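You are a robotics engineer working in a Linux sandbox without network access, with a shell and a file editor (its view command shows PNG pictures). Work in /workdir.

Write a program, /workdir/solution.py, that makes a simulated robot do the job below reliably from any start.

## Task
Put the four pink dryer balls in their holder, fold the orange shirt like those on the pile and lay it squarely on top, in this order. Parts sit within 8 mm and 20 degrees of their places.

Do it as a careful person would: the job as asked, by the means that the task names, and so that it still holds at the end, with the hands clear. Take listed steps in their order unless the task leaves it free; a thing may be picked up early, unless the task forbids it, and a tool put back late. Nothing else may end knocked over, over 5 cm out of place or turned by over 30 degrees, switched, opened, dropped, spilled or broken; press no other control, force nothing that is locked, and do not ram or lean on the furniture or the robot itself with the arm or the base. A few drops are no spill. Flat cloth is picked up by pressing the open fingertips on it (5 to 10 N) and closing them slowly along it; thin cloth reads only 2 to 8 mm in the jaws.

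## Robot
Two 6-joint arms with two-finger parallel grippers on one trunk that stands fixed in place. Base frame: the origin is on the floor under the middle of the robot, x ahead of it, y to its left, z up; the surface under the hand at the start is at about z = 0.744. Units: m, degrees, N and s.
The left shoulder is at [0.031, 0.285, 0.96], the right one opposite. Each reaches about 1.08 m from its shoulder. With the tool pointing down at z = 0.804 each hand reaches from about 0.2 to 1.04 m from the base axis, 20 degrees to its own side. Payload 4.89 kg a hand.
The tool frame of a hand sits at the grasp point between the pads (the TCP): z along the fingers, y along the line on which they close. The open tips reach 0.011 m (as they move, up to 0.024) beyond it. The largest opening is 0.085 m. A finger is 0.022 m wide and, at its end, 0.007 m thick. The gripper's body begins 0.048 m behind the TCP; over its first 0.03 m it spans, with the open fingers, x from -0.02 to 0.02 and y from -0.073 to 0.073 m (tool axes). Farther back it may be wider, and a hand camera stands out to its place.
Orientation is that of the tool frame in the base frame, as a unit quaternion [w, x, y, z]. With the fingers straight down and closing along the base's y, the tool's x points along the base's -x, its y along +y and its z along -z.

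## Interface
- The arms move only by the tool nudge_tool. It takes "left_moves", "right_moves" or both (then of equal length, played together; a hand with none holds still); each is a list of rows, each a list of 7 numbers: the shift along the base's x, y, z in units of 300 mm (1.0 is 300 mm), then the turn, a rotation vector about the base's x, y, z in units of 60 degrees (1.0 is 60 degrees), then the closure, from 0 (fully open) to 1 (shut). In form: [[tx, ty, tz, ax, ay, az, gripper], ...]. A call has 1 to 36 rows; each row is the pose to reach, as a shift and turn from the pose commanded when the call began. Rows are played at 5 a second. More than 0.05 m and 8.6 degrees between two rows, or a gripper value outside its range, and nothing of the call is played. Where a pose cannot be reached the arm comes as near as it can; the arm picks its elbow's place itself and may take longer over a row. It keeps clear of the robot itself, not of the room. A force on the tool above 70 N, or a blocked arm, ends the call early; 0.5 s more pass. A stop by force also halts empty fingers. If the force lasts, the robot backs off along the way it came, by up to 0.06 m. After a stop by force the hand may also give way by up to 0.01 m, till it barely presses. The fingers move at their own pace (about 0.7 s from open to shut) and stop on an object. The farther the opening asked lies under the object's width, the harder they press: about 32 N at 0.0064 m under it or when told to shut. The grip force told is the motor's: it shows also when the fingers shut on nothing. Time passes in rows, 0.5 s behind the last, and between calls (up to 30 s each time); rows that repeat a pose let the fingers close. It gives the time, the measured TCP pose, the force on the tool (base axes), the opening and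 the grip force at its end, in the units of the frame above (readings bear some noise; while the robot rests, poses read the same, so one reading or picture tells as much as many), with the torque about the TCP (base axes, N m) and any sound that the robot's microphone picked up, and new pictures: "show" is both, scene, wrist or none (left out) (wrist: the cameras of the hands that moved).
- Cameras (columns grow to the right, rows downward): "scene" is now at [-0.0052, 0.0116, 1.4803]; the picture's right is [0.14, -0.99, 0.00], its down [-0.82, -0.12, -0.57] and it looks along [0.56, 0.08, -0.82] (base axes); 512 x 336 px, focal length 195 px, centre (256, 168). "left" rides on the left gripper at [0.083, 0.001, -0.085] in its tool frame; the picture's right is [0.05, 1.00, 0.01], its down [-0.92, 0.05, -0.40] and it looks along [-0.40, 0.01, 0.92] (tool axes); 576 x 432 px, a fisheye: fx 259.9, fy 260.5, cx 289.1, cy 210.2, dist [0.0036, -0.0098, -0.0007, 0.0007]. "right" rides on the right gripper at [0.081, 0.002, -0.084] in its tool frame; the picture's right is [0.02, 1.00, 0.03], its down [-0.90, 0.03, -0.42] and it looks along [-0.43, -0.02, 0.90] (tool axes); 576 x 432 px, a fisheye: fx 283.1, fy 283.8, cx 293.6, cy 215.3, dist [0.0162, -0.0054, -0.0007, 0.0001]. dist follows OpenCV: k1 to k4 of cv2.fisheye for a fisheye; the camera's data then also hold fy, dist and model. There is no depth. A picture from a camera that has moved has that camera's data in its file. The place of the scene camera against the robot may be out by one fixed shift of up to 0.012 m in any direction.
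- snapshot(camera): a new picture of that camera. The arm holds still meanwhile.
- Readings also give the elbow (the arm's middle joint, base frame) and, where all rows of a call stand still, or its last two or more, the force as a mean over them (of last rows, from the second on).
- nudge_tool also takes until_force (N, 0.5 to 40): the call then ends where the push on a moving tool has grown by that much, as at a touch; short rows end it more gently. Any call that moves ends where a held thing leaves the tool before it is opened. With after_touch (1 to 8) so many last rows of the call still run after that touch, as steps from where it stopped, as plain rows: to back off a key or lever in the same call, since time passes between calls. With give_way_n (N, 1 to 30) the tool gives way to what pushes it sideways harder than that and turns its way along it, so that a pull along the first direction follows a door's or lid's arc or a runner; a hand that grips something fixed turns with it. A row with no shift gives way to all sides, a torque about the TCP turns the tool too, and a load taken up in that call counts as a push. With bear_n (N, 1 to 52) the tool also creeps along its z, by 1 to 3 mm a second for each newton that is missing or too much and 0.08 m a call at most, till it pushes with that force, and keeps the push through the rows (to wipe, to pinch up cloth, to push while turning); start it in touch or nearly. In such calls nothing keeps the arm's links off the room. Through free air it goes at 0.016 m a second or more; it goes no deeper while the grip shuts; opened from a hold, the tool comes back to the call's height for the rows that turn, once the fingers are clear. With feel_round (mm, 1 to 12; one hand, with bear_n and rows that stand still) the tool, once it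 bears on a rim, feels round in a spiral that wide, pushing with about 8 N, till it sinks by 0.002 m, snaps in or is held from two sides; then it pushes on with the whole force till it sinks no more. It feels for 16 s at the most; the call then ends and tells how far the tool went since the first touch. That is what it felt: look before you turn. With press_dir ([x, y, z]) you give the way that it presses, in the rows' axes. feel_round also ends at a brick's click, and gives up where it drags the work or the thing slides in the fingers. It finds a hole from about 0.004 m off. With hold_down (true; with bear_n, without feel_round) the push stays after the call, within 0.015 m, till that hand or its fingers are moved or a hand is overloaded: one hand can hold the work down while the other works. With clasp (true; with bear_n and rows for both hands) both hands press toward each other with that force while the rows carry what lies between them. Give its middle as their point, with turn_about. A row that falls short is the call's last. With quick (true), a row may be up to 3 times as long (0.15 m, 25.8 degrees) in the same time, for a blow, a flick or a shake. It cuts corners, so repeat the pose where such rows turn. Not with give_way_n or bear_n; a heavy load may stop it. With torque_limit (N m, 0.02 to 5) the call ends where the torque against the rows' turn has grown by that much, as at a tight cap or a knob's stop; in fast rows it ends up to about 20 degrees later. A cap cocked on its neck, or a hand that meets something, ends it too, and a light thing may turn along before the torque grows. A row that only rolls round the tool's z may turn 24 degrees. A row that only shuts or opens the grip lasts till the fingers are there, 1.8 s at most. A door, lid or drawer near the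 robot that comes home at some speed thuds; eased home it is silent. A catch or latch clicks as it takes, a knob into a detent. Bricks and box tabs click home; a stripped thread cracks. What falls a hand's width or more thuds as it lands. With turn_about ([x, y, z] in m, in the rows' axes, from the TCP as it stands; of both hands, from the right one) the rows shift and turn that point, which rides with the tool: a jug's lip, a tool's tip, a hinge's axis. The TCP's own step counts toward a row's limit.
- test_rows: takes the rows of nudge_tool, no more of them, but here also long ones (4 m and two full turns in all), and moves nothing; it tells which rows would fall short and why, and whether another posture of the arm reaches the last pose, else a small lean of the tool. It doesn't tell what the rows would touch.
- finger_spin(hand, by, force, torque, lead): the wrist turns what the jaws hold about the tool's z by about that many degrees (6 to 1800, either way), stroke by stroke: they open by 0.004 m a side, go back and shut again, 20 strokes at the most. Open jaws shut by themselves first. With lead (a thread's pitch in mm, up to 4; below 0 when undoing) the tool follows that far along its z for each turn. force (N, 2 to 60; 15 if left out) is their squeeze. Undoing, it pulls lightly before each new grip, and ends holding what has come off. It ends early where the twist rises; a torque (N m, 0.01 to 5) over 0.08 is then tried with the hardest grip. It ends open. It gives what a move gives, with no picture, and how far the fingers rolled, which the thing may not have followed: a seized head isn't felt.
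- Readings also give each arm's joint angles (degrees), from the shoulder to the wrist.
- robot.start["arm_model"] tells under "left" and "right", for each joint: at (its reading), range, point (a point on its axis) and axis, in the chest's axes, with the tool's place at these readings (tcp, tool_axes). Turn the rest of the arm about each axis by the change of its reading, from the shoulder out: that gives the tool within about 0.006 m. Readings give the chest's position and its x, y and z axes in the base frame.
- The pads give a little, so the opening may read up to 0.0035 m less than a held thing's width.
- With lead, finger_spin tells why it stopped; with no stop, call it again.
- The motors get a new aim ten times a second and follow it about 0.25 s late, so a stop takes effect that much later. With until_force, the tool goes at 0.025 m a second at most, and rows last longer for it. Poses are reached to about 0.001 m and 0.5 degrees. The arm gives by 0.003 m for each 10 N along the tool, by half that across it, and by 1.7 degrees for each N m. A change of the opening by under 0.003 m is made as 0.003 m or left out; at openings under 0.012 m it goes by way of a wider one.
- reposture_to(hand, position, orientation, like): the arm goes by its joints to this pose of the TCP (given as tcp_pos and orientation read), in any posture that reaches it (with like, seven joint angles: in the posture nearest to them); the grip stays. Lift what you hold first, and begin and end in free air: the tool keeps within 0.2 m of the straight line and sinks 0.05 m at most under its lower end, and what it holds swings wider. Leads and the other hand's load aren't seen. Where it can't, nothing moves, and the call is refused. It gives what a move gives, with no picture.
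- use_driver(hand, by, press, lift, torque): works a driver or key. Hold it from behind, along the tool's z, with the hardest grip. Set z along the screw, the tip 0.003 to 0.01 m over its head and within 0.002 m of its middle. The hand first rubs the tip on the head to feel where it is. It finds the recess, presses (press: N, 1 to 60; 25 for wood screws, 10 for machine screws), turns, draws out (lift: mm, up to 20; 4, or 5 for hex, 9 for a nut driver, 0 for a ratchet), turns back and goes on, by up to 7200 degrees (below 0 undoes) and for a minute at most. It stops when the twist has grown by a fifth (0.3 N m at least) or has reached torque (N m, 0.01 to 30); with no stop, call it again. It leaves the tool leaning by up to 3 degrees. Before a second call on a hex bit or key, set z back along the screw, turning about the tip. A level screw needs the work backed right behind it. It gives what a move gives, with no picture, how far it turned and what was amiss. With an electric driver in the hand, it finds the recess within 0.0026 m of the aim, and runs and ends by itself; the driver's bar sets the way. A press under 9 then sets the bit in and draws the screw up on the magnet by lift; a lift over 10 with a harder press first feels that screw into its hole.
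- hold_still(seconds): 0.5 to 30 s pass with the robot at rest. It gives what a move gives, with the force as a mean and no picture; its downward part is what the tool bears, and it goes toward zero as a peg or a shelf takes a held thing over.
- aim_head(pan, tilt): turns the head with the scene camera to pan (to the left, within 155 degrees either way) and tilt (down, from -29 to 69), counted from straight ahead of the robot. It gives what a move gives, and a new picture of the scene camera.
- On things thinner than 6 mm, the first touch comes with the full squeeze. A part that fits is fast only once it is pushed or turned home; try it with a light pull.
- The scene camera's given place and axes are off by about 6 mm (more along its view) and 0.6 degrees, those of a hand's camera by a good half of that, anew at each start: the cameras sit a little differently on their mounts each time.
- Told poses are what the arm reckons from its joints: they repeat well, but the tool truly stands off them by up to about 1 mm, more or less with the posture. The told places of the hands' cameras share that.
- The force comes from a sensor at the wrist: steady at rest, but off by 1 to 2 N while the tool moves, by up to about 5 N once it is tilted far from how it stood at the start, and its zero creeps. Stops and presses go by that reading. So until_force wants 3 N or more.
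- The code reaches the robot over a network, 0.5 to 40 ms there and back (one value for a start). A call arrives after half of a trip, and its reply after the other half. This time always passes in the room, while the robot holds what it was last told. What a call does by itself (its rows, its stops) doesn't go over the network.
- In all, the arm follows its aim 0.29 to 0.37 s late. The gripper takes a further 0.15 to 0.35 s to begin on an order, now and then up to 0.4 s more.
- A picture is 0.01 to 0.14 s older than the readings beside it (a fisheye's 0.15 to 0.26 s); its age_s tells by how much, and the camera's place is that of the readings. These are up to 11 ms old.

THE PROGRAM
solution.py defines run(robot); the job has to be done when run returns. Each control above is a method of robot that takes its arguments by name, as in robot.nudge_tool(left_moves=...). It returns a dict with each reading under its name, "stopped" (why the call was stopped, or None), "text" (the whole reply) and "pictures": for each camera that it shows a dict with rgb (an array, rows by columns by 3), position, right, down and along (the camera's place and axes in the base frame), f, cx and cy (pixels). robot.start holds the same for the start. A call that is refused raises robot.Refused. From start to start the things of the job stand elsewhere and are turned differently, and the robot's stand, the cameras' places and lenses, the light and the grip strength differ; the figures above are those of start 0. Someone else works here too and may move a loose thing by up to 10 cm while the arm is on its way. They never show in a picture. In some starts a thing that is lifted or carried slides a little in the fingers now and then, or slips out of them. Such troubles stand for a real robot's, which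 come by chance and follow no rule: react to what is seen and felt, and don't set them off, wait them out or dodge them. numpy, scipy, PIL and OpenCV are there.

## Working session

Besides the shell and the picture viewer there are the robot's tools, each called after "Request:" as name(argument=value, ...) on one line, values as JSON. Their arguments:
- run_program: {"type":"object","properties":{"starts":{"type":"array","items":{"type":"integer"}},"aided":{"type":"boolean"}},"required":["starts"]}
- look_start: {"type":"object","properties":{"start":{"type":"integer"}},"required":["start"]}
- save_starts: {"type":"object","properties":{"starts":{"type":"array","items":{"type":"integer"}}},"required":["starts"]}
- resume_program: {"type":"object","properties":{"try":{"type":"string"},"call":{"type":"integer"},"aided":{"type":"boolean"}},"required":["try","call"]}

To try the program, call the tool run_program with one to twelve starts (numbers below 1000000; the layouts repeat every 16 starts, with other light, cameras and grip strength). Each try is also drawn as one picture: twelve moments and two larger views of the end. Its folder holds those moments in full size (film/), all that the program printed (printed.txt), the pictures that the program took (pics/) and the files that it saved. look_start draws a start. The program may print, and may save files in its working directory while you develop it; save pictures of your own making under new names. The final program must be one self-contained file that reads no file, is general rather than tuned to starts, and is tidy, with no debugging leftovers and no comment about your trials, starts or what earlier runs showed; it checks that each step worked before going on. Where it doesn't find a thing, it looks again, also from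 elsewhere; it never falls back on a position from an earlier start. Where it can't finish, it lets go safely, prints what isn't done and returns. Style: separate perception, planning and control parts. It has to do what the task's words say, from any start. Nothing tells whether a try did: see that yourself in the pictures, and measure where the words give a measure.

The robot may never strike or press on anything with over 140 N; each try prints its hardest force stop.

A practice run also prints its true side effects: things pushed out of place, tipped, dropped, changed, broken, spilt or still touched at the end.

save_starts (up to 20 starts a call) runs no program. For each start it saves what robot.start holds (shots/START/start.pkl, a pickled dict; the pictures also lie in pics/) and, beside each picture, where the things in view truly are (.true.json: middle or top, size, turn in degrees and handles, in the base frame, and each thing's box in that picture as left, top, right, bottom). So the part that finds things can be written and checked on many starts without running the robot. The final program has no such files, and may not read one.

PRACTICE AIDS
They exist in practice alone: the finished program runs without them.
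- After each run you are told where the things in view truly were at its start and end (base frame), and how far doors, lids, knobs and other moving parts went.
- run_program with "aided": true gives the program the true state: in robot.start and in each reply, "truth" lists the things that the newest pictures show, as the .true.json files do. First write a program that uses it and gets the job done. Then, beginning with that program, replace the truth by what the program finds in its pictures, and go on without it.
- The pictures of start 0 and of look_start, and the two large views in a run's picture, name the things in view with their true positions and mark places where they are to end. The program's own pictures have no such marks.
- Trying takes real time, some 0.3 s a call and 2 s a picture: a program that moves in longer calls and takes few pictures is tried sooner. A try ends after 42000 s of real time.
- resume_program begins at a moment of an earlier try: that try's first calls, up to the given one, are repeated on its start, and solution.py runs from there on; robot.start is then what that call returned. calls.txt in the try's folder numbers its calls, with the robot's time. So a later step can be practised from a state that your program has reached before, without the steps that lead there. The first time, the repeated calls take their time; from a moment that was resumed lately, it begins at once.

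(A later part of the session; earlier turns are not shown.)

```bash
cd /workdir/dev; wc -l src/*.py; cat src/00_head.py; cat src/20_plan.py
```

```text
  132 src/00_head.py
  237 src/10_percept.py
  176 src/12_percept_shirt.py
  138 src/20_plan.py
  332 src/22_plan_shirt.py
  140 src/30_control.py
  275 src/40_job.py
  402 src/45_shirt.py
   25 src/50_run.py
 1857 total
"""Put four dryer balls in their holder, then unfold, fold and stack a toddler shirt.

The file has five parts: geometry, perception, planning, control and the job itself.
Lengths are in metres, angles in degrees, places in the robot's base frame.
"""
import re
from collections import namedtuple
from itertools import islice, product

import cv2
import numpy as np
from scipy.ndimage import map_coordinates
from scipy.optimize import least_squares
from scipy.spatial.distance import cdist
from scipy.spatial.transform import Rotation

HANDS = ("left", "right")
SIDE = {"left": 1.0, "right": -1.0}
OTHER = {"left": "right", "right": "left"}
NOMINAL_TABLE_Z = 0.744
FULL_GAP = 0.085
FINGER_WIDTH = 0.022
FINGER_THICKNESS = 0.007
UP = np.array([0.0, 0.0, 1.0])


class Stuck(Exception):
    """A step of the job cannot be completed."""


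class Setback(Stuck):
    """A step with the shirt went wrong in a way that a new attempt can mend."""


# ======================================================================================
# Geometry
# ======================================================================================

Pose = namedtuple("Pose", "pos rot gap", defaults=(None, None, None))
Box = namedtuple("Box", "centre size yaw")


def unit(vector):
    vector = np.asarray(vector, float)
    return vector / (np.linalg.norm(vector) + 1e-12)


def distance(a, b):
    return float(np.linalg.norm(np.asarray(a, float) - b))


def heading(yaw):
    return np.array([np.cos(np.radians(yaw)), np.sin(np.radians(yaw))])


def yaw_of(vector):
    return float(np.degrees(np.arctan2(vector[1], vector[0])))


def wrap(angle, period=360.0):
    return (angle + period / 2) % period - period / 2


def left_of(vector):
    return np.array([-vector[1], vector[0]])


def mirrored(half):
    """A symmetric outline from the corners of its one half."""
    half = np.array(half, float)
    return np.vstack([half, half[::-1] * [-1, 1]])


def along(corners, step):
    """Evenly spread places on the line through some corners."""
    corners = np.asarray(corners, float)
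    return np.vstack([np.linspace(a, b, int(distance(a, b) / step) + 1, endpoint=False)
                      for a, b in zip(corners, corners[1:])] + [corners[-1:]])


def at(point, z):
    return np.array([point[0], point[1], z], float)


def turn(axis, angle):
    return cv2.Rodrigues(unit(axis) * np.radians(angle))[0]


def turn_between(start, end):
    """Rotation vector, in degrees and base axes, that takes one orientation to another."""
    return Rotation.from_matrix(end @ start.T).as_rotvec(degrees=True)


def tool_axes(yaw, lean=0.0, roll=0.0):
    """Fingers down and closing across `yaw`, the camera on the side away from `yaw`.

    `lean` swings the fingertips toward `yaw`, `roll` swings them to the left of it.
    """
    return (turn(UP, yaw) @ turn([1, 0, 0], roll) @ turn([0, 1, 0], -lean)
            @ np.diag([-1.0, 1.0, -1.0]))


class Frame(namedtuple("Frame", "origin yaw scale", defaults=(1.0,))):
    """Level axes: u runs to the left of `yaw`, v along it."""

    @property
    def axes(self):
        return np.array([left_of(heading(self.yaw)), heading(self.yaw)])

    def to_base(self, points):
        return self.origin + self.scale * np.asarray(points, float) @ self.axes

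    def to_local(self, places):
        return (np.asarray(places, float)[..., :2] - self.origin) @ self.axes.T / self.scale


def box_distance(box, places):
    """Distance of places from a box's footprint, negative inside."""
    beyond = np.abs(Frame(box.centre, box.yaw).to_local(places))[..., ::-1] - box.size / 2
    return np.linalg.norm(np.maximum(beyond, 0), axis=-1) + np.minimum(beyond.max(-1), 0)


def edge_middle(box, end):
    """The middle of the edge that a box's yaw points to (end 1) or away from (end -1)."""
    return box.centre + end * box.size[0] / 2 * heading(box.yaw)


def tip_reach(gap):
    """How far the fingertips stand beyond the TCP; they swing forward as they close."""
    return float(np.sqrt(0.057 ** 2 - (gap / 2 - 0.005) ** 2)) - 0.0325


# ======================================================================================
# Planning
# ======================================================================================

ARM_BASE = {hand: np.array([0.06, 0.42 * SIDE[hand], 0.96]) for hand in HANDS}
UPPER_ARM, FOREARM, WRIST_LINK, HAND_LENGTH = 0.425, 0.392, 0.1, 0.242
SHOULDER_OFFSET, WRIST_OFFSET = 0.138, 0.134
SELF_CLEARANCE, ARM_CLEARANCE, TRUNK_FRONT = 0.14, 0.16, 0.19

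Posture = namedtuple("Posture", "stretch pitch swing roll inner wrist knuckle")


def posture(hand, pos, rot):
    """Elbow-up solution of an arm: shoulder-to-wrist distance, wrist angles and wrist places."""
    knuckle = pos - HAND_LENGTH * rot[:, 2]
    offset = knuckle - ARM_BASE[hand]
    radius = max(np.hypot(offset[0], offset[1]), WRIST_OFFSET + 1e-6)
    ahead = at(heading(yaw_of(offset) + SIDE[hand] * np.degrees(np.arcsin(WRIST_OFFSET / radius))), 0)
    across = at(left_of(ahead), 0)
    forward, sideways, upward = rot[:, 2] @ ahead, rot[:, 2] @ across, rot[2, 2]
    link = unit(forward * UP - upward * ahead)
    wrist = knuckle - WRIST_LINK * link
    out, height = (wrist - ARM_BASE[hand]) @ ahead, wrist[2] - ARM_BASE[hand][2]
    stretch = np.hypot(out, height) * np.sign(out)
    bend = (stretch ** 2 + FOREARM ** 2 - UPPER_ARM ** 2) / (2 * abs(stretch) * FOREARM + 1e-9)
    forearm = 90 - yaw_of((out, height)) + np.degrees(np.arccos(np.clip(bend, -1, 1)))
    return Posture(stretch, forearm + yaw_of((-upward, forward)),
                   np.degrees(np.arcsin(np.clip(sideways, -1, 1))),
                   yaw_of((-link @ rot[:, 0], link @ rot[:, 1])), -SIDE[hand] * across, wrist, knuckle)


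def reaches(hand, pos, rot, spare=0.015):
    arm = posture(hand, pos, rot)
    return (0.17 < arm.stretch < UPPER_ARM + FOREARM - spare and arm.pitch < 265
            and abs(arm.swing) < 70 and abs(arm.roll) < 165)


def arm_links(hand, pose):
    """Points along the middle of an arm: its upper arm, its forearm and its hand."""
    arm, base = posture(hand, pose.pos, pose.rot), ARM_BASE[hand]
    forearm_end = arm.wrist - WRIST_OFFSET * arm.inner
    chord = unit(forearm_end - base)
    out = np.clip((arm.stretch ** 2 + UPPER_ARM ** 2 - FOREARM ** 2) / (2 * abs(arm.stretch)), 0, UPPER_ARM)
    elbow = base + out * chord + np.sqrt(UPPER_ARM ** 2 - out ** 2) * unit(UP - chord[2] * chord)
    aside = SHOULDER_OFFSET * arm.inner
    palm, camera = pose.pos + np.array([(0, 0, -0.1), (0.07, 0, -0.1)]) @ pose.rot.T
    return (along([base - 0.15 * UP, base, base + aside, elbow + aside, elbow], 0.04),
            along([elbow, forearm_end, arm.wrist], 0.03), along([arm.wrist, arm.knuckle, palm, camera], 0.03))


def strain(hand, pose, ground):
    """Zero where an arm takes a pose freely; `ground(place, radius)` is the height of what lies below."""
    arm = posture(hand, pose.pos, pose.rot)
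    on_hand = pose.pos + np.array([(0.088, 0, -0.09), (0, 0.068, -0.055), (0, -0.068, -0.055)]) @ pose.rot.T
    bulges = zip((arm.wrist, arm.wrist - WRIST_OFFSET * arm.inner, arm.knuckle, *on_hand),
                 (0.085, 0.065, 0.07, 0.04, 0.006, 0.006))
    excess = [ground(point, radius) + radius - point[2] for point, radius in bulges]
    excess += [arm.stretch + 0.015 - UPPER_ARM - FOREARM, 0.2 - arm.stretch, (arm.pitch - 260) / 500,
               (abs(arm.swing) - 66) / 500, (abs(arm.roll) - 165) / 500]
    if arm.stretch < 0.4:
        upper_arm, _, end = arm_links(hand, pose)
        excess += [SELF_CLEARANCE - cdist(upper_arm, end).min(), TRUNK_FRONT - end[:, 0].min()]
    return max(0.0, *excess)


def clash(poses):
    """Zero where the two arms keep clear of each other."""
    if len(poses) < 2:
        return 0.0
    return max(0.0, ARM_CLEARANCE - cdist(*(np.vstack(arm_links(*item)) for item in poses.items())).min())


def easiest(hand, poses, ground):
    """The first of some poses that the arm takes freely, or else the least strained one."""
    tried = []
    for pose in poses:
        tried.append((strain(hand, pose, ground), pose))
        if tried[-1][0] == 0:
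            break
    return min(tried, key=lambda option: option[0])[1]


def outward_yaw(hand, place):
    """The way an arm points when its hand is over a place."""
    offset = np.asarray(place[:2]) - ARM_BASE[hand][:2]
    ratio = WRIST_OFFSET / max(np.linalg.norm(offset), 0.2)
    return yaw_of(offset) + SIDE[hand] * np.degrees(np.arcsin(ratio))


def viewpoint(hand, target, height, yaw=None, slant=0.12, spare=0):
    """A pose that puts the hand's camera as nearly over `target` as the arm allows.

    `spare` degrees more of the picture are kept for what lies on the near side of it.
    """
    yaw = outward_yaw(hand, target) if yaw is None else yaw
    for back in np.arange(slant * height, 0.6, 0.02):
        angle = np.degrees(np.arctan2(back, height))
        for lean in np.arange(min(max(angle - 20, 0), angle - spare), angle - spare + 1, 5):
            rot = tool_axes(yaw, lean)
            pos = target + at(-back * heading(yaw), height) - rot @ [0.082, 0.0, -0.085]
            if reaches(hand, pos, rot):
                return Pose(pos, rot)
    return Pose(target + height * UP, tool_axes(yaw))


def holder_cells(holder):
    reach = (holder.size.mean() - 0.004) / 4 * np.sqrt(2)
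    return [holder.centre + reach * heading(holder.yaw + 45 + 90 * k) for k in range(4)]


def best_orientation(hand, pos, cost_of_yaw, most_lean):
    """The cheapest orientation with level jaws that reaches `pos` and the air above it."""
    best, least = None, np.inf
    outward = outward_yaw(hand, pos)
    for yaw in outward + np.arange(-90, 91, 7.5):
        for lean in np.arange(0, most_lean + 1, 5):
            rot = tool_axes(yaw, lean)
            if reaches(hand, pos, rot) and reaches(hand, pos + 0.06 * UP, rot):
                cost = cost_of_yaw(yaw) + lean / 30 + abs(yaw - outward) / 150
                if cost < least:
                    best, least = rot, cost
                break
    return best


def plan_ball_grasp(hand, ball, room):
    """Orientation whose open fingers stay clear; `room` tells the free distance at places."""
    def crowding(yaw):
        spots = ball[:2] + np.outer([-0.065, -0.045, 0.045, 0.065], left_of(heading(yaw)))
        return max(0.0, 0.035 - room(spots).min()) / 0.01
    return best_orientation(hand, ball, crowding, 30)


def plan_ball_release(hand, cell, holder):
    """Orientation that puts the fingers in a cell's corners, between its neighbours."""
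    return best_orientation(hand, cell, lambda yaw: (wrap(yaw - holder.yaw - 45, 90) / 35) ** 2, 55)
```

```bash
cd /workdir/dev; cat src/22_plan_shirt.py
```

```text
def leaned(hand, tips, rot, gap=0.0):
    """A pose with the fingertips at `tips`, swung outward from `rot` no more than reaching needs."""
    axis = at(-left_of(heading(outward_yaw(hand, tips))), 0)
    homeward = at(unit(ARM_BASE[hand][:2] - tips[:2]), 0)
    for short in np.arange(0, 0.3, 0.02):
        for angle in range(0, int(np.interp(tips[2] - NOMINAL_TABLE_Z, (0.01, 0.25), (41, 101))), 5):
            pose = tips_pose(tips + short * homeward, turn(axis, angle) @ rot, gap)
            if reaches(hand, *pose[:2], 0.02):
                return pose
    return tips_pose(tips, rot, gap)


def tips_pose(tips, rot, gap):
    """The pose that has the lowest edge of the fingertips at the height of `tips`."""
    return Pose(tips + FINGER_WIDTH / 2 * abs(rot[2, 0]) * UP - tip_reach(gap) * rot[:, 2], rot, gap)


def level_jaws(hand, tips, yaw, gap):
    """A pose whose jaws close level, as nearly across `yaw` as reaching allows."""
    outward = outward_yaw(hand, tips)
    for share in (0.0, 0.25, 0.5, 0.75, 1.0):
        for lean in range(0, 41, 5):
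            pose = tips_pose(tips, tool_axes(yaw + share * wrap(outward - yaw), lean), gap)
            if reaches(hand, *pose[:2]):
                return pose
    return pose


def edge_axes(inward, tilt, camera_side):
    """Jaws one over the other, for an edge: the tips swing toward the yaw `inward` by `tilt`.

    The camera is to the left (`camera_side` 1) or to the right (-1) of that way.
    """
    return tool_axes(inward - 90 * camera_side, 0.0, tilt * camera_side)


def lower_tip_pose(tip, rot, gap):
    """The pose that has the outer edge of the lower fingertip at `tip`."""
    return tips_pose(tip + (gap / 2 + FINGER_THICKNESS) * np.sign(rot[2, 1]) * rot[:, 1], rot, gap)


def nearest_yaw(hand, place, yaw):
    """Of the two yaws that close the jaws along the same line, the easier one for the wrist."""
    outward = outward_yaw(hand, place)
    return outward + wrap(yaw - outward, 180)


def nearer_hand(*places):
    return min(HANDS, key=lambda hand: max(distance(ARM_BASE[hand][:2], place[:2]) for place in places))


def reach_cost(hand, places, height=0.0):
    """Zero where a hand works at ease at a height over the table; steep where it cannot."""
    radius = np.linalg.norm(places - ARM_BASE[hand][:2], axis=-1)
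    limit = np.interp(height, (0.0, 0.4, 0.6, 0.82), (1.04, 1.03, 0.98, 0.85))
    return (np.maximum(radius - limit + 0.17, 0) + 20 * np.maximum(radius - limit, 0)
            + 5 * np.maximum(0.38 - radius, 0))


def crowding_cost(clearance, wanted):
    """Grows as cloth comes nearer than `wanted` to other things or to the table's edges."""
    return np.maximum(wanted - clearance, 0) + 60 * np.maximum(0.015 - clearance, 0)


def table_places(table, step=0.02):
    deep, along = np.meshgrid(np.arange(0.02, table.DEPTH, step), np.arange(0.05, 1.1, step))
    return table.corner + deep.reshape(-1, 1) * table.inward + along.reshape(-1, 1) * table.rightward


def covering(outline):
    """Places along an outline and inside it, dense enough to miss no obstacle."""
    inner = [place for place in Grid((0.0, 0.0), 0.5, 0.1).places().reshape(-1, 2)
             if cv2.pointPolygonTest(outline.astype(np.float32), tuple(place), True) > 0.02]
    return np.vstack([along([*outline, outline[0]], 0.06), inner])


Trail = namedtuple("Trail", "cost holder start end")


def plan_trail(table, room, holder, length=0.42):
    """A stroke that trails the hanging shirt's tip out on the table, toward the free hand."""
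    options = []
    starts = table_places(table)
    for swing in (0, -20, 20):
        way = SIDE[holder] * heading(table.yaw + 90 + swing)
        track = starts[:, None] + np.linspace(0, length, 7)[:, None] * way
        cost = (crowding_cost(np.minimum(room(track), table.margin(track)).min(1) - 0.11, 0.08)
                + reach_cost(holder, starts, 0.82) + reach_cost(holder, track[:, -1], 0.5)
                + 2 * reach_cost(OTHER[holder], track[:, 2]) + 0.05 * np.abs(track[:, 1, 1]) + abs(swing) / 2000)
        options.append(Trail(cost.min(), holder, *track[cost.argmin(), [0, -1]]))
    return min(options, key=lambda option: option.cost)


def plan_frame(table, room, lying, swept, grips):
    """The best axes for the shirt on the table, with its hem away from the robot.

    In those axes the outline `lying` has to be on the table and `swept` clear of other things;
    `grips` are the left hand's (u, v, height), which the right hand mirrors.
    """
    origins, options = table_places(table), []
    for swing in range(-40, 57, 6):
        frame = Frame(origins[:, None], table.yaw + swing)
        cost = (crowding_cost(room(frame.to_base(covering(swept))).min(1), 0.05)
                + 0.7 * np.maximum(0.01 - table.margin(frame.to_base(swept)), 0).sum(1)
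                + crowding_cost(table.margin(frame.to_base(lying)).min(1), 0.04)
                + 0.05 * np.abs(origins[:, 1]) + abs(frame.yaw) / 1500)
        for hand in HANDS:
            for u, v, height in grips:
                cost += reach_cost(hand, frame.to_base([SIDE[hand] * u, v])[:, 0], height)
        options.append((cost.min(), Frame(origins[cost.argmin()], frame.yaw)))
    return min(options, key=lambda option: option[0])[1]


def plan_cuff_frame(table, room):
    """Where the shirt is laid while it is held by both cuffs."""
    return plan_frame(table, room, mirrored([(0.25, 0), (0.14, 0.21)]),
                      mirrored([(0.43, -0.03), (0.43, 0.16), (0.2, 0.34)]),
                      [(0.38, 0, 0), (0.38, 0.3, 0.33), (0.11, 0.18, 0)])


def plan_fold_frame(table, room):
    """Where the shirt is spread out and folded."""
    return plan_frame(table, room, mirrored([(0.06, -0.2), (0.16, -0.16), (0.27, -0.05), (0.27, 0.0), (0.14, 0.21)]),
                      mirrored([(0.24, -0.28), (0.39, -0.1), (0.39, 0.02), (0.2, 0.22)]),
                      [(0.11, 0.185, 0), (0.11, -0.3, 0.45), (0.16, -0.22, 0), (0.36, -0.02, 0), (0.06, 0.17, 0)])


def spreading_path(frame, side, cuff, table):
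    """(place, height, swing) that swing a pinched cuff out to where the sleeve lies at ease."""
    start = frame.to_local(cuff) * [side, 1] - ARMPIT
    length = distance(CUFF, ARMPIT) - 0.03
    if table.margin(cuff) < 0.035:
        length = np.clip(np.linalg.norm(start) - 0.03, 0.13, length)
    first, last = yaw_of(start), yaw_of(CUFF - ARMPIT)
    steps = ((0.25, 0.75, 0.08), (0.8, 0.68, 0.1), (1.0, 0.9, 0.04), (1.0, 1.0, 0.012), (1.0, 0.98, 0.003))
    return [(frame.to_base((ARMPIT + reach * length * heading(first + share * (last - first))) * [side, 1]),
             height, -10 * side * share) for share, reach, height in steps]


def turning_path(start, end, floor):
    """(place, height) of the arc that folds cloth over, halfway between two places."""
    middle, radius = (start + end) / 2, distance(start, end) / 2
    return [(middle + out * (start - middle), floor + up * radius)
            for out, up in ((0.94, 0.33), (0.3, 0.84), (-0.33, 0.87), (-0.82, 0.48), (-1.0, 0.05))]


# Where a sleeve that lies across the back is turned toward the hem: a point on the crease, its normal.
SLEEVE_CREASE = np.array([-0.05, 0.0]), heading(34)


def side_fold_path(frame, sleeve_end, half, pinch):
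    """(place, height, swing) that fold a side over at `half` from the middle and lay its sleeve along it."""
    local = frame.to_local(sleeve_end)
    mirror = np.array([np.sign(local[0]), 1])
    start = local * mirror - [pinch / 2, 0]
    across = np.array([2 * half - start[0], start[1]])
    steps = [(*step, 0.0) for step in turning_path(start, across, 0.008)]
    point, normal = SLEEVE_CREASE
    beyond = (point - across) @ normal
    if beyond > 0.035:
        steps += [(*step, -68 * share * mirror[0]) for step, share
                  in zip(turning_path(across, across + 2 * beyond * normal, 0.012), (0.1, 0.4, 0.7, 0.95, 1.0))]
    return [(frame.to_base(place * mirror), height, swing) for place, height, swing in steps]


class Grip(namedtuple("Grip", "place inward camera_side slew", defaults=(0.0,))):
    """A hold on an edge of the folded shirt, in the shirt's axes; the fingers point `slew` off `inward`."""

    def tip(self, frame, z, short=0.0):
        return at(frame.to_base(self.place) - short * heading(frame.yaw + self.inward), z)

    def axes(self, frame, tilt, droop):
        """The tool's axes, with the cloth sloping down from the fingers by `droop`."""
        return (turn(at(-frame.axes[0], 0), droop)
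                @ edge_axes(frame.yaw + self.inward + self.slew, tilt, self.camera_side))


def grip_pose(hand, grip, frame, z, gap, ground, tilt, roll=None):
    """The pose for a grip, as near to `tilt` as the arm allows.

    `roll` turns the jaws about the fingers, as far as the wrist lets it; it is given as the
    angle and the wrist's roll to be expected there.
    """
    tip = grip.tip(frame, z)

    def pose(option):
        rot = grip.axes(frame, *option)
        if roll:
            rot = rot @ turn(UP, roll[0])
            wrist = roll[1] + wrap(posture(hand, *tips_pose(tip, rot, gap)[:2]).roll - roll[1])
            rot = rot @ turn(UP, np.clip(wrist, -160, 160) - wrist)
        return lower_tip_pose(tip, rot, gap) if gap else tips_pose(tip, rot, gap)

    options = [(angle, droop) for angle in range(tilt, 27, -4) for droop in range(0, 51, 5)]
    options.sort(key=lambda option: tilt - option[0] + 0.8 * option[1])
    return easiest(hand, map(pose, options), ground)


def side_grip(hand, place, frame, z, ground):
    """A grip from the side, pointing ahead no more than reaching needs."""
    grips = [Grip(np.array(place), -90 * SIDE[hand], -SIDE[hand], ahead * SIDE[hand]) for ahead in range(0, 61, 10)]

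    def cost(grip):
        pose = grip_pose(hand, grip, frame, z, 0.02, ground, 48)
        return 30 * strain(hand, pose, ground) - abs(pose.rot[2, 1]) + abs(pose.rot[2, 0]) + abs(grip.slew) / 300

    return min(grips, key=cost)


HalfFold = namedtuple("HalfFold", "grip rot path")


def plan_half_fold(hand, frame, u, start, end, z, ground):
    """A grip on a shoulder and the poses that turn it over, from v = `start` to v = `end`."""
    side = SIDE[hand]

    def middle_roll(camera_side):
        rot = edge_axes(frame.yaw - 90 * side, 48, camera_side) @ turn(UP, -90 * side)
        return posture(hand, at(frame.to_base([u, 0]), z + 0.15), rot).roll

    camera_side = min((1, -1), key=lambda option: abs(middle_roll(option)) - 10 * side * option)
    slew = side_grip(hand, (u, end), frame, z + 0.02, ground).slew

    def pose(share, rise, angle, tilt, gap=0.0):
        grip = Grip(np.array([u, start + share * (end - start)]), -90 * side, camera_side, share * slew)
        return grip_pose(hand, grip, frame, z + rise * (end - start), gap, ground, tilt,
                         roll=(-side * angle, middle_roll(camera_side) + side * (90 - angle)))

    steps = ((0.03, 0.14, 15, 40), (0.2, 0.34, 50, 44), (0.47, 0.45, 90, 48), (0.75, 0.4, 130, 48),
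             (0.93, 0.21, 165, 48), (1.0, 0.085, 180, 48))
    return HalfFold(Grip(np.array([u, start]), -90 * side, camera_side), pose(0, 0, 0, 36, 0.014).rot,
                    [pose(*step) for step in steps])


# How the held edge of a packet goes from hanging to lying: the shares of the packet's length
# by which it is back and up, and the best tilt and droop of the fingers there.
Stage = namedtuple("Stage", "back rise angles")
HANGING, SLOPING, LYING = Stage(1.0, 1.0, (40, 30)), Stage(0.25, 0.47, (50, 20)), Stage(0.0, 0.05, (50, 0))
PACKET_HEIGHT = 0.035

Carry = namedtuple("Carry", "strain rising crossing laying")


def holding_pose(grip, packet, z, stage, angles):
    """The pose of a hand that holds a packet at a stage of laying it on a surface at height z."""
    frame, length = Frame(packet.centre, packet.yaw), grip.place[1] + packet.size[0] / 2
    tip = grip._replace(place=grip.place - [0, stage.back * length]).tip(frame, z + stage.rise * length)
    return lower_tip_pose(tip, grip.axes(frame, *angles), 0.008)._replace(gap=0.0)


def holding_angles(grips, packet, z, stage, ground):
    """The tilt and droop of each hand, as near to the stage's as the arms allow."""
    def below(place, radius):
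        lying = stage is LYING and box_distance(packet, place) < radius - 0.01
        return max(ground(place, radius), lying * (z + PACKET_HEIGHT))

    def departure(angles):
        return distance(angles, stage.angles) ** 2

    def choices(hand):
        poses = {angles: holding_pose(grips[hand], packet, z, stage, angles)
                 for angles in product(range(0, 61, 10), range(-40, 61, 10))}
        strains = {angles: strain(hand, pose, below) for angles, pose in poses.items()}
        return [(angles, pose) for angles, pose in poses.items() if strains[angles] == min(strains.values())]

    tried = []
    for pair in sorted(product(*map(choices, grips)), key=lambda pair: sum(departure(angles) for angles, _ in pair))[:400]:
        angles, poses = (dict(zip(grips, part)) for part in zip(*pair))
        tried.append((clash(poses), angles))
        if tried[-1][0] == 0:
            break
    return min(tried, key=lambda option: option[0])[1]


def plan_carry(grips, packet, z, target, target_z, ground):
    """Poses that lift the packet till it hangs, take it over the target and lay it down there."""
    def box(share):
        return Box(packet.centre + share * (target.centre - packet.centre), packet.size,
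                   packet.yaw + share * wrap(target.yaw - packet.yaw))

    def poses(share, level, stage, angles=None):
        angles = angles or holding_angles(grips, box(share), level, stage, ground)
        return {hand: holding_pose(grip, box(share), level, stage, angles[hand]) for hand, grip in grips.items()}

    high, stations = max(z, target_z) + 0.03, (0.0, 0.6, 1.0)
    keys = [holding_angles(grips, box(share), high, HANGING, ground) for share in stations]
    shares = (1 - np.cos(np.linspace(0, np.pi, int(distance(packet.centre, target.centre) / 0.018) + 6))) / 2
    crossing = [poses(share, high, HANGING, {hand: [np.interp(share, stations, angle) for angle
                                                    in zip(*(key[hand] for key in keys))] for hand in grips})
                for share in shares]
    rising = [poses(0, z, SLOPING), crossing[0]]
    laying = [poses(1, target_z, HANGING, keys[-1]), poses(1, target_z, SLOPING), poses(1, target_z, LYING)]
    worst = max(max(clash(step), *(strain(*item, ground) for item in step.items()))
                for step in rising + crossing + laying)
    return Carry(worst, rising, crossing[1:], laying)


def collar_grip(hand, packet, depth, target):
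    """A grip on the middle of the collar's edge, with the wrist far from its limits."""
    def roll(side):
        return max(abs(posture(hand, at(box.centre, NOMINAL_TABLE_Z), edge_axes(box.yaw + 180, 50, side)).roll)
                   for box in (packet, target))
    return Grip(np.array([0.0, packet.size[0] / 2 - depth]), 180.0, min((1, -1), key=roll))


def stopovers(table, room, ground, packet, target, hand):
    """Free places on the table from which `hand` alone can take the packet by its collar, the best first."""
    places = table_places(table, 0.05)
    places = places[(room(places) > 0.17) & (table.margin(places) > 0.13)]
    for place in sorted(places, key=lambda place: distance(place, packet.centre)):
        box = Box(place, packet.size, packet.yaw + wrap(target.yaw - packet.yaw) / 2)
        lift = grip_pose(hand, collar_grip(hand, box, -0.03, target), Frame(place, box.yaw), table.z, FULL_GAP, ground, 48)
        if strain(hand, lift, ground) == 0 and abs(lift.rot[2, 1]) > 0.73:
            yield box


def plan_squaring(packet, pile):
    """A push that moves the packet over the pile's middle, as (from, to, yaw); None if it lies true.

    Only the three folded edges are firm enough to be pushed.
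    """
    frame, skew = Frame(pile.centre, pile.yaw), np.radians(abs(wrap(packet.yaw - pile.yaw)))
    offset = frame.to_local(packet.centre)
    outward = np.array(max([(1, 0), (-1, 0), (0, -1)], key=lambda way: offset @ way))
    if offset @ outward + 0.045 * skew < 0.009:
        return None
    half = np.abs(outward) @ packet.size[::-1] / 2 + FINGER_WIDTH / 2
    beside = offset - (offset @ outward) * outward - [0, 0.012 * abs(outward[0])]
    start = beside + (half + offset @ outward + 0.045 * skew + 0.014) * outward
    return frame.to_base(start), frame.to_base(beside + (half - 0.005) * outward), yaw_of(outward @ frame.axes)
```

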